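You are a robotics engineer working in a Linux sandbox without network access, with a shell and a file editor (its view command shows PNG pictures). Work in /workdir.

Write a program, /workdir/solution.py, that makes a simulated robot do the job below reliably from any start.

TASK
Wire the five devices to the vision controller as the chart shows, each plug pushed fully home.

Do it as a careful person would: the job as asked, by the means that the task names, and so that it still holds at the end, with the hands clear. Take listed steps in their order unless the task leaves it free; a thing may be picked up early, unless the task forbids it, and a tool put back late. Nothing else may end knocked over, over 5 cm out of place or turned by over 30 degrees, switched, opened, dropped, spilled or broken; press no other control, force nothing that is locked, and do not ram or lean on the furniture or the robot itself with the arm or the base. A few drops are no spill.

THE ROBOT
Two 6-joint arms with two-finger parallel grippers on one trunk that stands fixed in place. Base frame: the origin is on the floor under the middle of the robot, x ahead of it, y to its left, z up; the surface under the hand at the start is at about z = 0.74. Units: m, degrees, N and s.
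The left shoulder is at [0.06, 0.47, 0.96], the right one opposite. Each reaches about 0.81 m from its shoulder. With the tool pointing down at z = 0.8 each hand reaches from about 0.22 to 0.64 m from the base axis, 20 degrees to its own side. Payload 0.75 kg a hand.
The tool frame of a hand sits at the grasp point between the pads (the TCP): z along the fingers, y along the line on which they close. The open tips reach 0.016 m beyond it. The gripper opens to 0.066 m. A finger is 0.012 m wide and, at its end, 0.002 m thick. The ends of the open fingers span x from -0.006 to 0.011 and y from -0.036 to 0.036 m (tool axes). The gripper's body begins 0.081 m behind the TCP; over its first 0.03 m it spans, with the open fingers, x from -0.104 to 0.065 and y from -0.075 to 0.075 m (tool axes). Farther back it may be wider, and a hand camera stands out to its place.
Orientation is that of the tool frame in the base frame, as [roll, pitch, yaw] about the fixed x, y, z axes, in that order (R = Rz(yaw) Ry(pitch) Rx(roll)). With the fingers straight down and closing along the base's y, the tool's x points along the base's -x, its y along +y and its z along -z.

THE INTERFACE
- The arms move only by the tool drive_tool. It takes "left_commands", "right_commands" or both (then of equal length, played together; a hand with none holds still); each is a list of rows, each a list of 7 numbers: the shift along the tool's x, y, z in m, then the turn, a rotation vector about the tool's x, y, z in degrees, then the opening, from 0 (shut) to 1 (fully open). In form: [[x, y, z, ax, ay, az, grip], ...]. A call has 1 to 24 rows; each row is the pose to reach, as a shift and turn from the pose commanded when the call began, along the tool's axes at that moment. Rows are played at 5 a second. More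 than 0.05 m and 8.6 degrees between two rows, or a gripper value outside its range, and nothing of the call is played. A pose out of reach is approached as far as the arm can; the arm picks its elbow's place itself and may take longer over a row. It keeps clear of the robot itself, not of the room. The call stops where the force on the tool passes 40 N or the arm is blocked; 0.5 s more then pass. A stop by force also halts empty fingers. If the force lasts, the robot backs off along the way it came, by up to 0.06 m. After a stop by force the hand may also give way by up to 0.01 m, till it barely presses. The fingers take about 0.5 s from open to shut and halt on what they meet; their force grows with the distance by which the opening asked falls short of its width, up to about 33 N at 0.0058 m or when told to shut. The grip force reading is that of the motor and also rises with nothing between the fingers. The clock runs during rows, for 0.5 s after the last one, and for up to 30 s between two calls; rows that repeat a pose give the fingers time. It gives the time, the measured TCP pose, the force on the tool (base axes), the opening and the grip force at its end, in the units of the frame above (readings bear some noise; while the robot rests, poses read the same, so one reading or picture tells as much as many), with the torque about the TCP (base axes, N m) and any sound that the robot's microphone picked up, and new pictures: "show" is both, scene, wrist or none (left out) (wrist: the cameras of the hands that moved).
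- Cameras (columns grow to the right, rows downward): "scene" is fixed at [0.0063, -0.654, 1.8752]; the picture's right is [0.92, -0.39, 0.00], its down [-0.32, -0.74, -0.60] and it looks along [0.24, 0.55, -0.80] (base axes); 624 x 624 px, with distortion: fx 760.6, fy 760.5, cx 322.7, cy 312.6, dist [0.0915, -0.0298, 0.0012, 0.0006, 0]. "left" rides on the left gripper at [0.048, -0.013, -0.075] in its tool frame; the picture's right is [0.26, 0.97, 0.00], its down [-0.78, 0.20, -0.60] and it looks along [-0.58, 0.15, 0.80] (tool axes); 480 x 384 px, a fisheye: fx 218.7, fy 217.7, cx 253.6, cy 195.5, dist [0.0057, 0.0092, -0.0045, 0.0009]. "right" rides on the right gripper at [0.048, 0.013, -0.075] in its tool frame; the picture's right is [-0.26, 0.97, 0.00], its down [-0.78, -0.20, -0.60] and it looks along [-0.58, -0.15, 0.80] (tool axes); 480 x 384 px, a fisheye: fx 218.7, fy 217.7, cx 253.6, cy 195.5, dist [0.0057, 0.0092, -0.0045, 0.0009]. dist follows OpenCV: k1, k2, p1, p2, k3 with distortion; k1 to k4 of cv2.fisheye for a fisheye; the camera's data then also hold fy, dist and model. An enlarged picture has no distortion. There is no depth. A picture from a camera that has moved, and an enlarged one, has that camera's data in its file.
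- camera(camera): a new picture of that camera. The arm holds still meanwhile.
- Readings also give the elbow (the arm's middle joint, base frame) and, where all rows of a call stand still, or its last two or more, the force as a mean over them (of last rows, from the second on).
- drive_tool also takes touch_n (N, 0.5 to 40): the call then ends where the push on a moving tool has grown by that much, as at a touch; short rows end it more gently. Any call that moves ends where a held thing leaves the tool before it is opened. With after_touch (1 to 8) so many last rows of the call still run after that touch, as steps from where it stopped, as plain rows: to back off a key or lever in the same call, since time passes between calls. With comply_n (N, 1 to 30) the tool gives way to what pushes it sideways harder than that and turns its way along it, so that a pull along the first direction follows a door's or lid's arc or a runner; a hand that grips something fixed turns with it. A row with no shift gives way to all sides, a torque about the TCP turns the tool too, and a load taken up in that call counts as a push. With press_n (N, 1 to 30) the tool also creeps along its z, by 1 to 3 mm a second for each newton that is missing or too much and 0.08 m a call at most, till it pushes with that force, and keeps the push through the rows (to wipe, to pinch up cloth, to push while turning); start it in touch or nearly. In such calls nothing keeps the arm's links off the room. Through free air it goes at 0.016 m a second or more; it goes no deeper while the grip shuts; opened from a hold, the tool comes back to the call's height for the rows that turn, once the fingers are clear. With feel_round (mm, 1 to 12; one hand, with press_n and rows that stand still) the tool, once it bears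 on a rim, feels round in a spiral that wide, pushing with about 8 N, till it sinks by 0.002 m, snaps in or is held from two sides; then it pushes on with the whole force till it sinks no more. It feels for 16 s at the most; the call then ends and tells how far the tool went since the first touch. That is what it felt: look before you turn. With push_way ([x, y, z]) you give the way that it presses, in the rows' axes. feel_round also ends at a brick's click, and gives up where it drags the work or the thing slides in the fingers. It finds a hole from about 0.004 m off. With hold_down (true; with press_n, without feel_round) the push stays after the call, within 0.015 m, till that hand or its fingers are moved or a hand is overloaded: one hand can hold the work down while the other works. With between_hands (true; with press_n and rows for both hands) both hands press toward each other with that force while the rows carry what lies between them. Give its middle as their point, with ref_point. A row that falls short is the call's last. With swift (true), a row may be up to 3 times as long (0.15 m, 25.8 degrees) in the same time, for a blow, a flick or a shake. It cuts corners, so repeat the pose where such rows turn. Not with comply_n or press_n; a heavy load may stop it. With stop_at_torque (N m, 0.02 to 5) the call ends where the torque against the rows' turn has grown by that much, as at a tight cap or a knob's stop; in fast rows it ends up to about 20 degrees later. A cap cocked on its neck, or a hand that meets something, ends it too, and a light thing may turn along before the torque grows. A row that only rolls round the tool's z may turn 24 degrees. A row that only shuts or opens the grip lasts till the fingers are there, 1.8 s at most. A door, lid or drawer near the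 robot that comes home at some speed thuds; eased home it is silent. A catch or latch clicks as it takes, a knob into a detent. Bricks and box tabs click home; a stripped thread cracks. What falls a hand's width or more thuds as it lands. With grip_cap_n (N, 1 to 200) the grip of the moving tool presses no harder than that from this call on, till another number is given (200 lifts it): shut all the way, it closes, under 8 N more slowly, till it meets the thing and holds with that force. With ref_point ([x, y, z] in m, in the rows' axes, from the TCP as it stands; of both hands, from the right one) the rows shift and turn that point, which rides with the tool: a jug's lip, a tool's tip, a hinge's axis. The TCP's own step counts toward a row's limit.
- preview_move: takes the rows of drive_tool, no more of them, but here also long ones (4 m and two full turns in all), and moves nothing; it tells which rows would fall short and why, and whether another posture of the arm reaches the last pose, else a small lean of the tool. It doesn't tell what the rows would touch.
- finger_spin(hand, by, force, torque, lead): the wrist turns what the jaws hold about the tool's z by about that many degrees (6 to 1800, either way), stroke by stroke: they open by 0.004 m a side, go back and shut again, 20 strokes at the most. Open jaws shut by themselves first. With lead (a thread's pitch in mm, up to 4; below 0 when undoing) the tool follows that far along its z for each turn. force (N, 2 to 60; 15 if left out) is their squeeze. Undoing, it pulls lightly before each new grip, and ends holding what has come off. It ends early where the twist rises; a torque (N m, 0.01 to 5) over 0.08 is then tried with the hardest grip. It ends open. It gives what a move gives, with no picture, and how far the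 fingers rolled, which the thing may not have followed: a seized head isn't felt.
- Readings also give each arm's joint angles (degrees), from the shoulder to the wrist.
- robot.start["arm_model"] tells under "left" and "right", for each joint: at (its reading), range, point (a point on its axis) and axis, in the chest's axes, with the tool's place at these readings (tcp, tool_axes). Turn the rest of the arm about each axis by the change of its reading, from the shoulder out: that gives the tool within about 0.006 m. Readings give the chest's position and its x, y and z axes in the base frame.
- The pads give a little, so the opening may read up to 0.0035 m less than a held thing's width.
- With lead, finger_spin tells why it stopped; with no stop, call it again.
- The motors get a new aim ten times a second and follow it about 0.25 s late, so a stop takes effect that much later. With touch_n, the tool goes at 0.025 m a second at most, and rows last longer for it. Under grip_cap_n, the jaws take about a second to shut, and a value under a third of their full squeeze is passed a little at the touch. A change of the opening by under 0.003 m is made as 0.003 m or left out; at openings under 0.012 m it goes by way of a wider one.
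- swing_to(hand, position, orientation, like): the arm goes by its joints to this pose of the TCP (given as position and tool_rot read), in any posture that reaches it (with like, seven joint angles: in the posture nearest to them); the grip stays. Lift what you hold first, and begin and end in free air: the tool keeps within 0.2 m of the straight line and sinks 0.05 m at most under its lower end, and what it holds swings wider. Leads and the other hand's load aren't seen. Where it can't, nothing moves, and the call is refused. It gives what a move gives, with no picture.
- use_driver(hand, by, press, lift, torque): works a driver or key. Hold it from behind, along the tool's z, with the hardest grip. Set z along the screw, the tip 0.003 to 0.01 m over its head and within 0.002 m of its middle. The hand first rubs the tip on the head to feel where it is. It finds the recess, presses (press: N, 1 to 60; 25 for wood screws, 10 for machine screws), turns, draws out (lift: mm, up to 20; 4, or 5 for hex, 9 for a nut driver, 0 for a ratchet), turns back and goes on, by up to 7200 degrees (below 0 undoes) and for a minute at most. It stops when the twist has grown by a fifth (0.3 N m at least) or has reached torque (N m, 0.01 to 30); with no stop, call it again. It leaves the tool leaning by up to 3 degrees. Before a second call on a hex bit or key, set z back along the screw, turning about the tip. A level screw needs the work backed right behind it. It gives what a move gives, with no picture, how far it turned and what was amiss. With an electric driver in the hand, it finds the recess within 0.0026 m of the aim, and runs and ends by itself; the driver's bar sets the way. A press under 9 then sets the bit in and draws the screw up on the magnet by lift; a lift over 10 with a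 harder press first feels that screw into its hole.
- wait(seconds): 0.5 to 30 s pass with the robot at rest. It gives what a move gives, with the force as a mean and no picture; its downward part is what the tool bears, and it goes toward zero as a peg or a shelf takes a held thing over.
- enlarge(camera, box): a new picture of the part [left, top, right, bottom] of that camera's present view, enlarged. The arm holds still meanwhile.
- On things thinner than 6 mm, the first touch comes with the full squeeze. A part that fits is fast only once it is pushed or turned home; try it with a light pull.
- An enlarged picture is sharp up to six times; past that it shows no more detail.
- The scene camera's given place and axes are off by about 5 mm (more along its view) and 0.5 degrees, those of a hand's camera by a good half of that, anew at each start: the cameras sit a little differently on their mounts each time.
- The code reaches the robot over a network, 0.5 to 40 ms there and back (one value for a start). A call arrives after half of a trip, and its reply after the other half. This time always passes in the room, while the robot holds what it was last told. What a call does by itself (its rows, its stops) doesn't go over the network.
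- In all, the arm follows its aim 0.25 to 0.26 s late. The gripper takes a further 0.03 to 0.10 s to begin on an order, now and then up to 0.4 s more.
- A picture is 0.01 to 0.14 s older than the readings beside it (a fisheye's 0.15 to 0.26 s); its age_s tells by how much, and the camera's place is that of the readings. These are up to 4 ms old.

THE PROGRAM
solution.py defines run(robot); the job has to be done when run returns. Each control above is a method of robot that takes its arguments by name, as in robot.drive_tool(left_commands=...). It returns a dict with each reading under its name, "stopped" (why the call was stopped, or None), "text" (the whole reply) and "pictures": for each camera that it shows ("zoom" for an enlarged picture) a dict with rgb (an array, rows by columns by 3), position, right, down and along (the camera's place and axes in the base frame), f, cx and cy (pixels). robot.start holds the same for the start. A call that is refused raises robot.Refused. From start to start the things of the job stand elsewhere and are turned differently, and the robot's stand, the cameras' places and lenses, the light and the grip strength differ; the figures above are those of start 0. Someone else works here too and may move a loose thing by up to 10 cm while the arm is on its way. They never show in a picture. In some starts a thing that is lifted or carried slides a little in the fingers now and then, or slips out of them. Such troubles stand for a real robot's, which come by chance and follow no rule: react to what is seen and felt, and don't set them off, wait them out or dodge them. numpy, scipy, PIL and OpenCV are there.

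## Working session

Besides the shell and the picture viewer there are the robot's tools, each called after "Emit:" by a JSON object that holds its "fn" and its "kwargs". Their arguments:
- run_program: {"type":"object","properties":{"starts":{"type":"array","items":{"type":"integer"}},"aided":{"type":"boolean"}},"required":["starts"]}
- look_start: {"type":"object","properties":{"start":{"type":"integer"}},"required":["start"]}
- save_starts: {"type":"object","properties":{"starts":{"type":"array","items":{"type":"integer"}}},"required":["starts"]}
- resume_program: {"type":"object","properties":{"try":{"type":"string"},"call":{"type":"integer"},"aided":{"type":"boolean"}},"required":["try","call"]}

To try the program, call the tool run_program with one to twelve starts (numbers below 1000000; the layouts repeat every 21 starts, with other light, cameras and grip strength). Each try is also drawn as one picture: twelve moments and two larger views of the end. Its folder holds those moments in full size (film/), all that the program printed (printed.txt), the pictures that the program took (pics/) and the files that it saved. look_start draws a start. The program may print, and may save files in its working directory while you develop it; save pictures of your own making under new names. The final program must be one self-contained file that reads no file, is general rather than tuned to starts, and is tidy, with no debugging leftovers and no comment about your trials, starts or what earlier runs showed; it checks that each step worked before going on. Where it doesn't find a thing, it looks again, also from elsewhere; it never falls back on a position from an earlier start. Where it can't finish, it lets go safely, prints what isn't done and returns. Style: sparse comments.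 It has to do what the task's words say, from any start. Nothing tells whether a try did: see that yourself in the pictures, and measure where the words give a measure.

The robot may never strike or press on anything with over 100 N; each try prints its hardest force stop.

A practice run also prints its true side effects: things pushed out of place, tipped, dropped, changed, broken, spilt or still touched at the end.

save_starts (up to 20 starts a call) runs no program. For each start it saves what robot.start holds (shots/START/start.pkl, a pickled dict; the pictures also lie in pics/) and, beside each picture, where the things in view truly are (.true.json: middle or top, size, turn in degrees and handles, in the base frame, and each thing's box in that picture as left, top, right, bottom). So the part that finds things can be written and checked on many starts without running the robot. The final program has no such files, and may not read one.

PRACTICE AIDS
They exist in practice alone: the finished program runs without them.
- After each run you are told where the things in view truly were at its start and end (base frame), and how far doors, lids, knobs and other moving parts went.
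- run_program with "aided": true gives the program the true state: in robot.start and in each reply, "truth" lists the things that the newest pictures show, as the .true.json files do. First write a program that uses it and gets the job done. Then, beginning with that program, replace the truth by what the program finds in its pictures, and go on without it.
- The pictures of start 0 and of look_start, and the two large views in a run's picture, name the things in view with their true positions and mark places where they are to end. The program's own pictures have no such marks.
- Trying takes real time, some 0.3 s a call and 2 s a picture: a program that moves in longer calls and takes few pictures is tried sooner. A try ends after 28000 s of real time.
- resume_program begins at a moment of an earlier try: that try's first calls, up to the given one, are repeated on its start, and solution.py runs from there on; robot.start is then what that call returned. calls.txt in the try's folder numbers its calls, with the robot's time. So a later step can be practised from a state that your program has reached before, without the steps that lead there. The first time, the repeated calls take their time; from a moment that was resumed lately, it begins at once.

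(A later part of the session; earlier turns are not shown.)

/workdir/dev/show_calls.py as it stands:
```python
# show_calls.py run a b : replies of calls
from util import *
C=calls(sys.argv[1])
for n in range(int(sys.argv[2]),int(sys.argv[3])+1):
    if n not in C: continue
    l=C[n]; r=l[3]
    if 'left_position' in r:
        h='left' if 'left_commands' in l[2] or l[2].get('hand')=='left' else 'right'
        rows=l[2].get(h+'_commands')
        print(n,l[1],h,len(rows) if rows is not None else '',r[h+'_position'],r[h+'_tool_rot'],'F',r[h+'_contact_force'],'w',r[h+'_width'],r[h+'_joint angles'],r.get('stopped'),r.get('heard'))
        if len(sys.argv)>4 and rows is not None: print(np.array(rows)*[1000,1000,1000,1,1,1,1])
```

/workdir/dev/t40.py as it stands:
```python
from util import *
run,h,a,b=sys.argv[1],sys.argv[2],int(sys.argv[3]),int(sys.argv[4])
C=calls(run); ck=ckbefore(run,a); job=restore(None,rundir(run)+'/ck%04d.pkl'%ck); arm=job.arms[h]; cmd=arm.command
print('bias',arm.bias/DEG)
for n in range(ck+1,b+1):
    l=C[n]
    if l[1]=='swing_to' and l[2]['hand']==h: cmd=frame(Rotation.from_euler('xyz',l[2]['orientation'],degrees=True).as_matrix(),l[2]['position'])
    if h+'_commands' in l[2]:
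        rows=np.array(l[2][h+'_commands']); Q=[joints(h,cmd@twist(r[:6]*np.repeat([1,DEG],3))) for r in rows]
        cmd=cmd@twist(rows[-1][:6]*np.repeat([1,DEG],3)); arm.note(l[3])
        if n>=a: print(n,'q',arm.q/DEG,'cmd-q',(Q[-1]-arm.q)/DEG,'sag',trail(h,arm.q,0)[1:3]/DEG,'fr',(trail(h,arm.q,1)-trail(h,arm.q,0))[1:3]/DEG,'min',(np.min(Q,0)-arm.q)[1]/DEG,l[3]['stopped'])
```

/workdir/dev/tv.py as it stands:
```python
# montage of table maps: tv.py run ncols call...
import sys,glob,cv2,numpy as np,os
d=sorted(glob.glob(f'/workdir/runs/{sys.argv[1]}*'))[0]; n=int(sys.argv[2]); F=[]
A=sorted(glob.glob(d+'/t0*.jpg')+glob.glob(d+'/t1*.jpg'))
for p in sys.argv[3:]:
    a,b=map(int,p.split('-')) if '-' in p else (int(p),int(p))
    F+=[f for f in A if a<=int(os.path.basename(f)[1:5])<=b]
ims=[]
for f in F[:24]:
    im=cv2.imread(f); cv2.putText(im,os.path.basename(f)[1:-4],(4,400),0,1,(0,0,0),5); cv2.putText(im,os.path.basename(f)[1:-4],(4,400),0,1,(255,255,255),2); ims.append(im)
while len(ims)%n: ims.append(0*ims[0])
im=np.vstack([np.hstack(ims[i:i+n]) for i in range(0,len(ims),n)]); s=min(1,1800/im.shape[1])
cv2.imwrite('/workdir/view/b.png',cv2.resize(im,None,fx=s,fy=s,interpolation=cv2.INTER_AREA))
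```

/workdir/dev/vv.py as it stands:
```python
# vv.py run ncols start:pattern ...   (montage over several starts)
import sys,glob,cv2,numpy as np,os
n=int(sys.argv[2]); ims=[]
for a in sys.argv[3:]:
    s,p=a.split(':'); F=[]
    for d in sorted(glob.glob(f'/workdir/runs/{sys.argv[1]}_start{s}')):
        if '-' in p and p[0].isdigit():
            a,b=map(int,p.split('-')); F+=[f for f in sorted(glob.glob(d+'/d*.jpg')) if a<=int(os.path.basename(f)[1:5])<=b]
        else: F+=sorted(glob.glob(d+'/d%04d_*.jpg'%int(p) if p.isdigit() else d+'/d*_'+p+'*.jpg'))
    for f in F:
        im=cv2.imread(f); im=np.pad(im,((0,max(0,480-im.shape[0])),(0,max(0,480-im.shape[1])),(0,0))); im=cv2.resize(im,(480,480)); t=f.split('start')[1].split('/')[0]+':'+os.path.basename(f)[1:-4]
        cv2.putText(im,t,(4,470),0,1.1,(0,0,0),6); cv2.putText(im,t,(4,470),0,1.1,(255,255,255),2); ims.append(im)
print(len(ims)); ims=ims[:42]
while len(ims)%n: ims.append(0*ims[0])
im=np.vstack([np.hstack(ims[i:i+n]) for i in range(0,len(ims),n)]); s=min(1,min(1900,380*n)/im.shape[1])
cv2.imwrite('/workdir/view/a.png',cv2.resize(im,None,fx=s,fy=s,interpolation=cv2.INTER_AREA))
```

View /workdir/view/b.png

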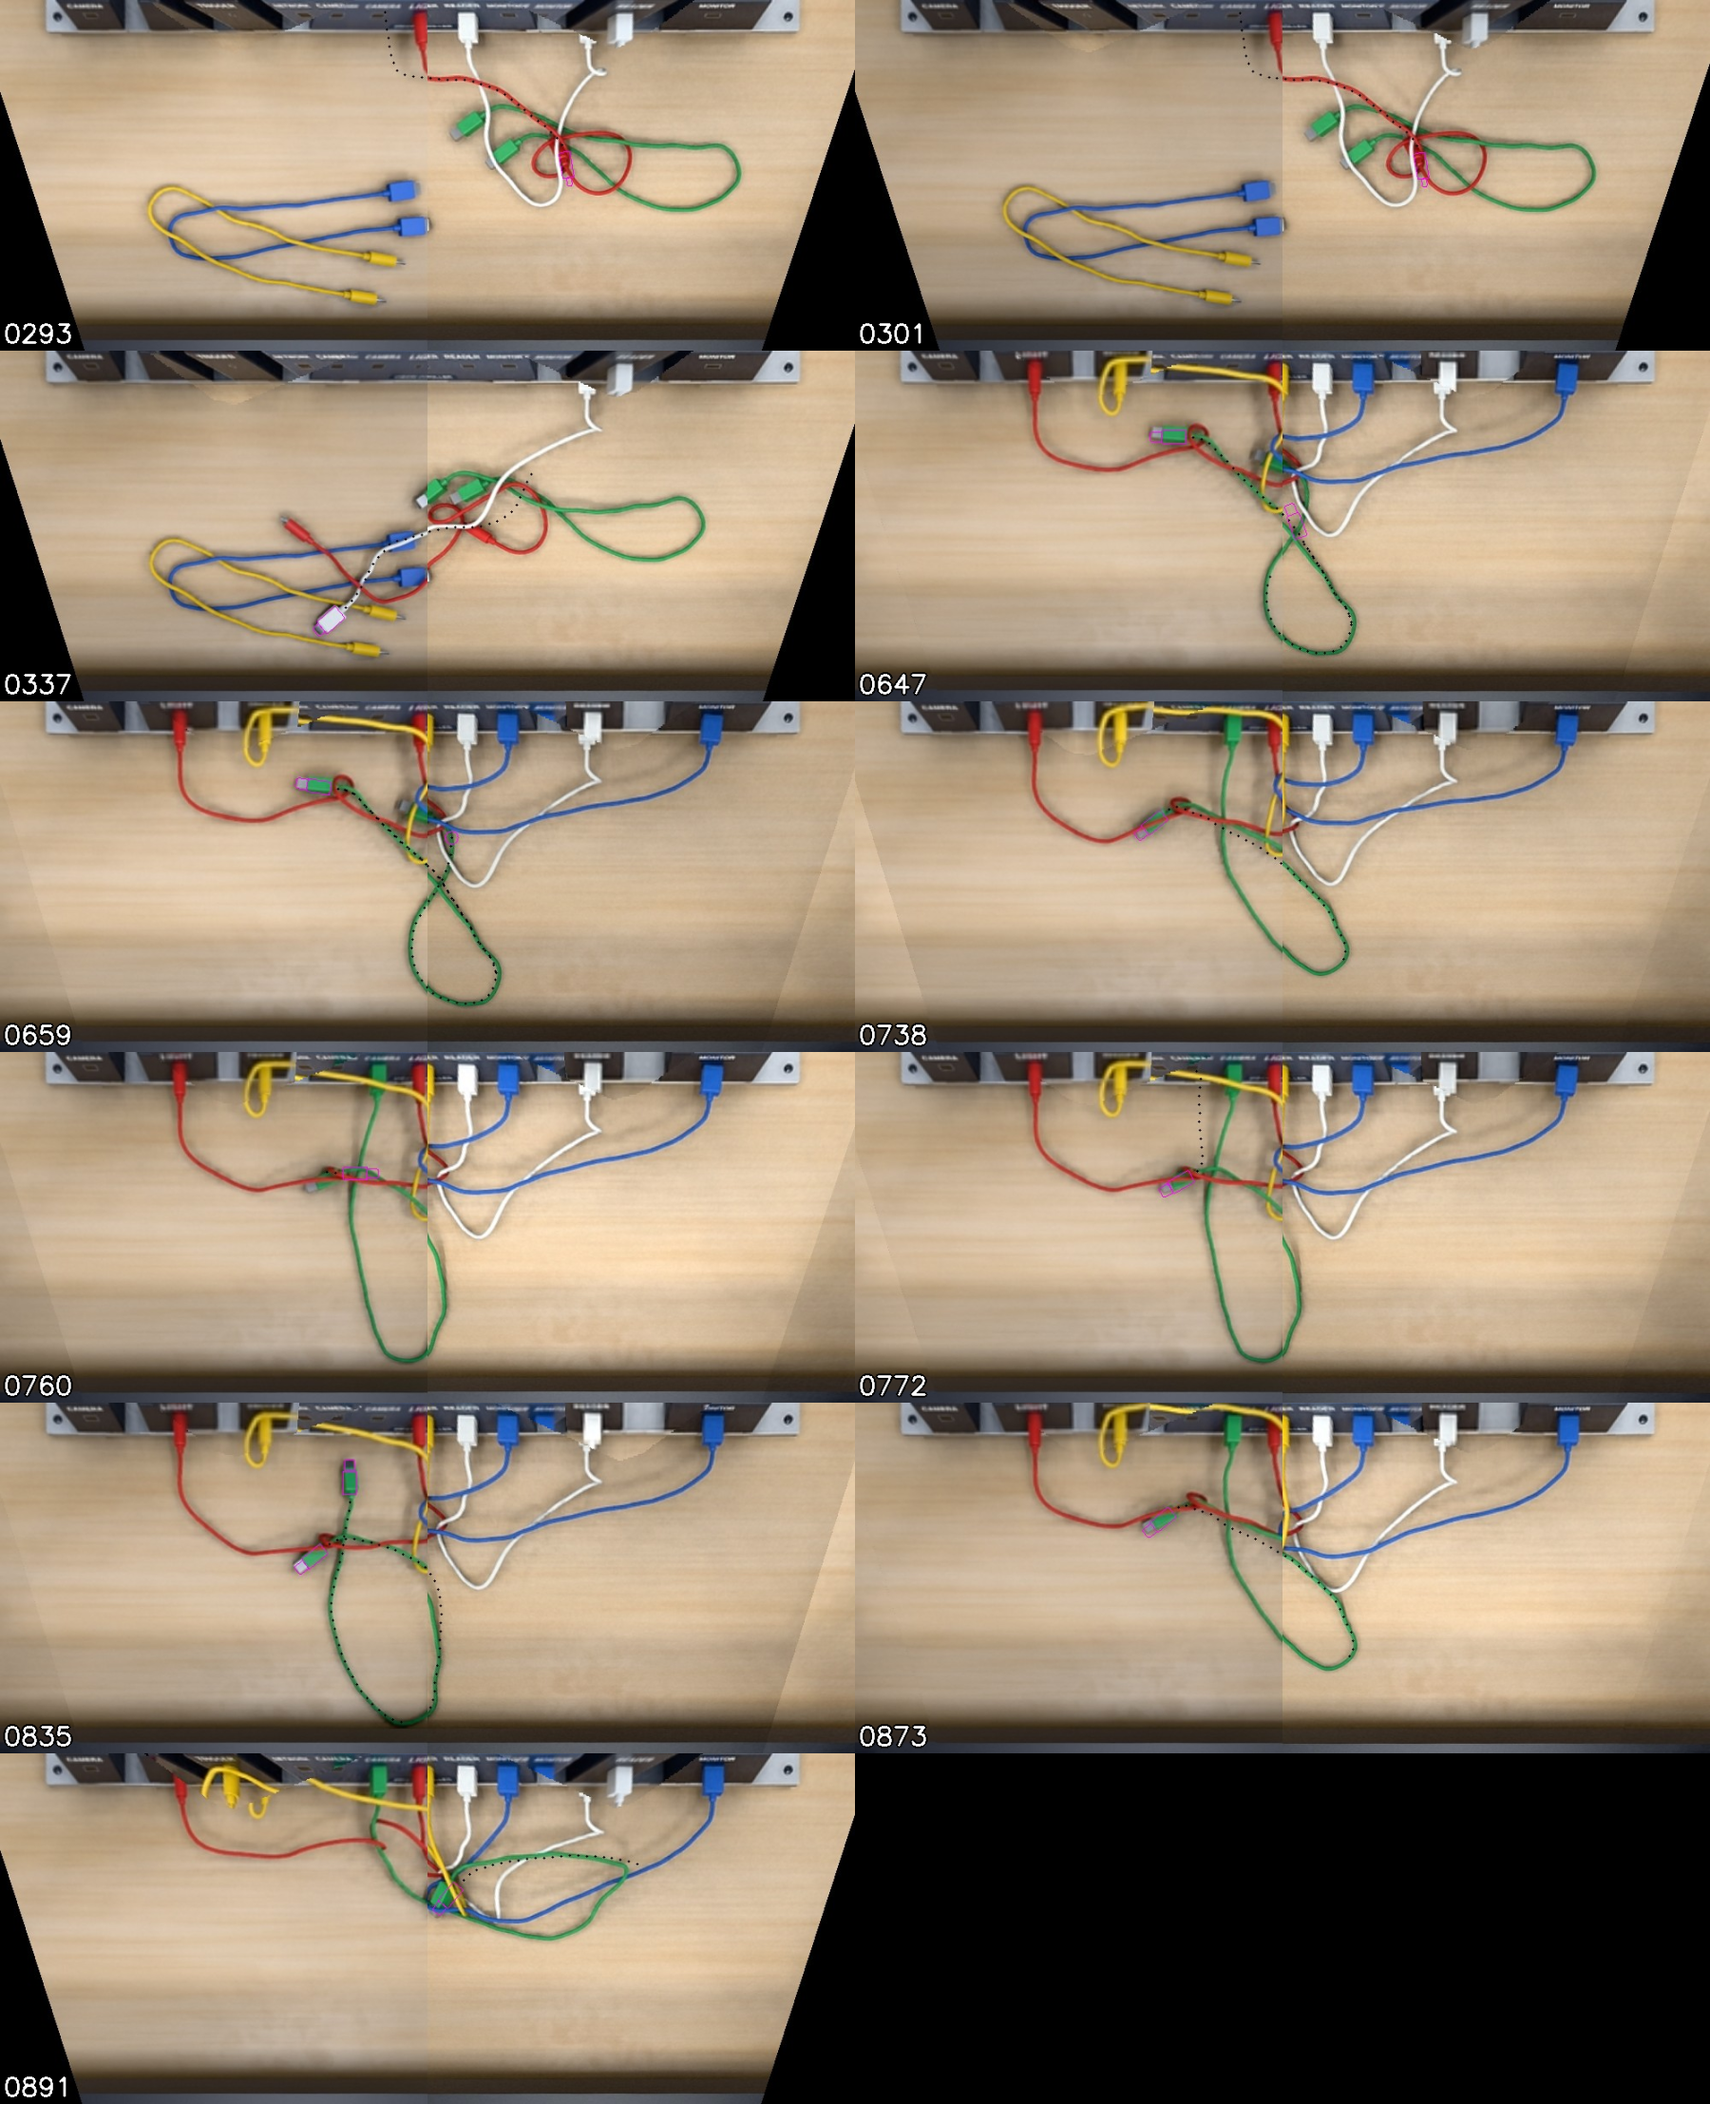

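```bash
cd /workdir/dev; python3 show_calls.py 027_start37 566 582 | cut -c1-250; python3 t40.py 027_start37 left 566 590 | cut -c1-110; cd ..; python3 dev/vv.py 027 4 37:563-600; python3 dev/tv.py 027_start37 2 544 558 611
```

```text
566 drive_tool left 3 [0.2031, -0.0762, 0.7695] [179.7, 29.5, 10.4] F [-2.8, 6.9, 2.2] w 0.0221 [65.6, 63.5, 0.0, 45.3, 29.1, 80.0, -111.4] None None
567 drive_tool left 3 [0.2038, -0.0765, 0.7692] [179.6, 29.3, 10.4] F [-5.2, 12.1, 3.0] w 0.0116 [65.6, 63.7, 0.0, 45.1, 28.9, 79.9, -111.4] None None
568 drive_tool left 5 [0.2021, -0.0721, 0.795] [-178.5, 29.5, 11.6] F [0.6, -2.6, -6.9] w 0.0116 [65.6, 61.1, 0.0, 45.2, 28.5, 83.4, -109.1] None None
569 drive_tool left 24 [0.2024, -0.0721, 0.7963] [-178.7, 29.4, 11.2] F [2.0, -3.9, 0.8] w 0.0113 [65.6, 60.9, 0.0, 45.3, 28.4, 83.4, -109.3] stopped in row 4 (left hand): the force on the tool passed its limit at 40 N (the readings are from after th
571 swing_to left  [0.2024, -0.0717, 0.7967] [-178.6, 29.3, 11.4] F [-3.7, 6.8, -2.1] w 0.0113 [65.6, 60.8, 0.0, 45.3, 28.3, 83.5, -109.1] None None
572 drive_tool left 24 [0.4082, 0.0815, 0.7732] [172.4, 5.1, 123.9] F [5.4, -8.8, -4.1] w 0.0116 [50.8, 43.8, 0.0, 79.6, -9.1, 51.2, 0.4] None None
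573 drive_tool left 17 [0.4639, 0.1911, 0.7958] [-176.5, 26.0, -174.1] F [3.6, -6.9, -5.2] w 0.0116 [41.1, 31.2, 0.0, 103.5, -34.9, 29.1, 74.5] None None
575 drive_tool left 8 [0.4724, 0.1918, 0.7941] [-176.8, 28.5, -173.7] F [-5.4, 1.8, 1.1] w 0.0116 [41.2, 32.1, 0.0, 103.2, -40.9, 28.5, 80.3] None None
577 drive_tool left 6 [0.4731, 0.1927, 0.7917] [-176.7, 28.9, -173.8] F [-5.1, 1.0, 2.5] w 0.0116 [41.1, 32.4, 0.0, 103.5, -42.4, 27.8, 81.6] None None
578 drive_tool left 7 [0.4745, 0.1919, 0.7933] [-176.6, 28.9, -173.8] F [-5.2, 1.9, 0.8] w 0.0116 [41.1, 32.3, 0.0, 103.1, -41.9, 28.1, 81.0] None None
579 drive_tool left 7 [0.4742, 0.1923, 0.793] [-176.4, 28.7, -173.6] F [-5.3, 2.5, 1.4] w 0.0116 [40.9, 32.2, 0.0, 103.3, -41.4, 27.8, 80.7] None None
580 drive_tool left 7 [0.4739, 0.193, 0.7921] [-176.5, 29.0, -173.7] F [-5.3, 1.5, 1.1] w 0.0116 [41.0, 32.3, 0.0, 103.6, -42.6, 27.6, 81.8] None None
581 drive_tool left 2 [0.4782, 0.1912, 0.7919] [-176.6, 28.8, -173.9] F [-6.3, 2.4, 1.7] w 0.0116 [40.8, 32.9, 0.0, 102.3, -41.3, 28.0, 80.0] None None
582 drive_tool left 2 [0.4811, 0.1912, 0.7934] [-176.4, 28.9, -173.9] F [-5.4, 0.0, 2.0] w 0.0116 [40.5, 33.0, 0.0, 101.9, -40.9, 28.0, 79.4] None None
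bias [ 0.03  0.1  -0.5  -0.08  0.11  0.13]
566 q [-65.56  63.64  45.12 -29.09  80.12 111.32] cmd-q [-0.09 -0.08 -1.97  0.03  0.32 -0.21] sag [-1.37 -0.44
567 q [-65.56  63.66  45.07 -28.94  79.98 111.29] cmd-q [-0.09 -0.1  -1.92 -0.13  0.46 -0.17] sag [-1.37 -0.44
568 q [-65.58  61.06  45.26 -28.51  83.39 109.02] cmd-q [-0.09 -2.97 -1.09 -0.23  0.4   0.42] sag [-1.36 -0.44
569 q [-65.59  60.93  45.22 -28.4   83.5  109.27] cmd-q [  15.    -28.97   39.26   40.22  -33.74 -118.11] sag 
572 q [-50.84  43.79  79.57   9.12  51.23  -0.47] cmd-q [ 0.56 -2.25  0.36  0.63 -0.37 -0.85] sag [-1.21 -0.41
573 q [-41.14  31.11 103.6   35.11  28.97 -74.82] cmd-q [ 1.06 -1.6  -0.24  0.23  0.09 -0.23] sag [-1.04 -0.38
575 q [-41.24  32.1  103.16  41.09  28.52 -80.53] cmd-q [ 1.12 -0.34 -0.43  0.64 -0.21 -0.74] sag [-1.05 -0.38
577 q [-41.16  32.35 103.5   42.58  27.83 -81.85] cmd-q [ 1.19 -0.38 -1.1  -0.86  0.48  0.75] sag [-1.05 -0.38
578 q [-41.08  32.31 103.15  42.03  27.99 -81.17] cmd-q [ 1.11 -0.34 -0.74 -0.31  0.32  0.07] sag [-1.06 -0.38
579 q [-40.98  32.27 103.24  41.63  27.83 -80.92] cmd-q [ 1.   -0.3  -0.84  0.09  0.48 -0.17] sag [-1.06 -0.38
580 q [-41.04  32.3  103.55  42.73  27.61 -81.95] cmd-q [ 1.07 -0.33 -1.15 -1.01  0.7   0.86] sag [-1.05 -0.38
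581 q [-40.78  32.92 102.27  41.37  28.02 -80.15] cmd-q [ 1.16 -0.55 -0.67 -0.27  0.39  0.04] sag [-1.06 -0.38
582 q [-40.49  32.95 101.86  40.95  27.96 -79.4 ] cmd-q [ 1.55 -0.44 -0.8  -0.03  0.48 -0.2 ] sag [-1.07 -0.38
583 q [-40.33  32.99 101.67  40.86  27.94 -78.86] cmd-q [ 2.08 -0.34 -1.14 -0.12  0.51 -0.23] sag [-1.07 -0.38
585 q [-42.26  30.35 106.74  45.21  27.57 -86.13] cmd-q [ 0.47 -1.78 -0.09  0.09  0.09 -0.11] sag [-1.02 -0.37
586 q [-41.93  31.05 105.44  44.7   27.78 -84.74] cmd-q [ 0.91 -0.24 -0.66 -0.29  0.17  0.07] sag [-1.03 -0.37
588 q [-40.86  31.94 103.85  42.08  27.81 -81.75] cmd-q [ 1.2  -0.23 -0.83 -0.1   0.19 -0.  ] sag [-1.05 -0.38
590 q [-40.43  32.28 103.36  41.46  27.38 -80.87] cmd-q [ 1.52 -0.4  -0.83  0.13  0.69 -0.33] sag [-1.05 -0.38
8
```

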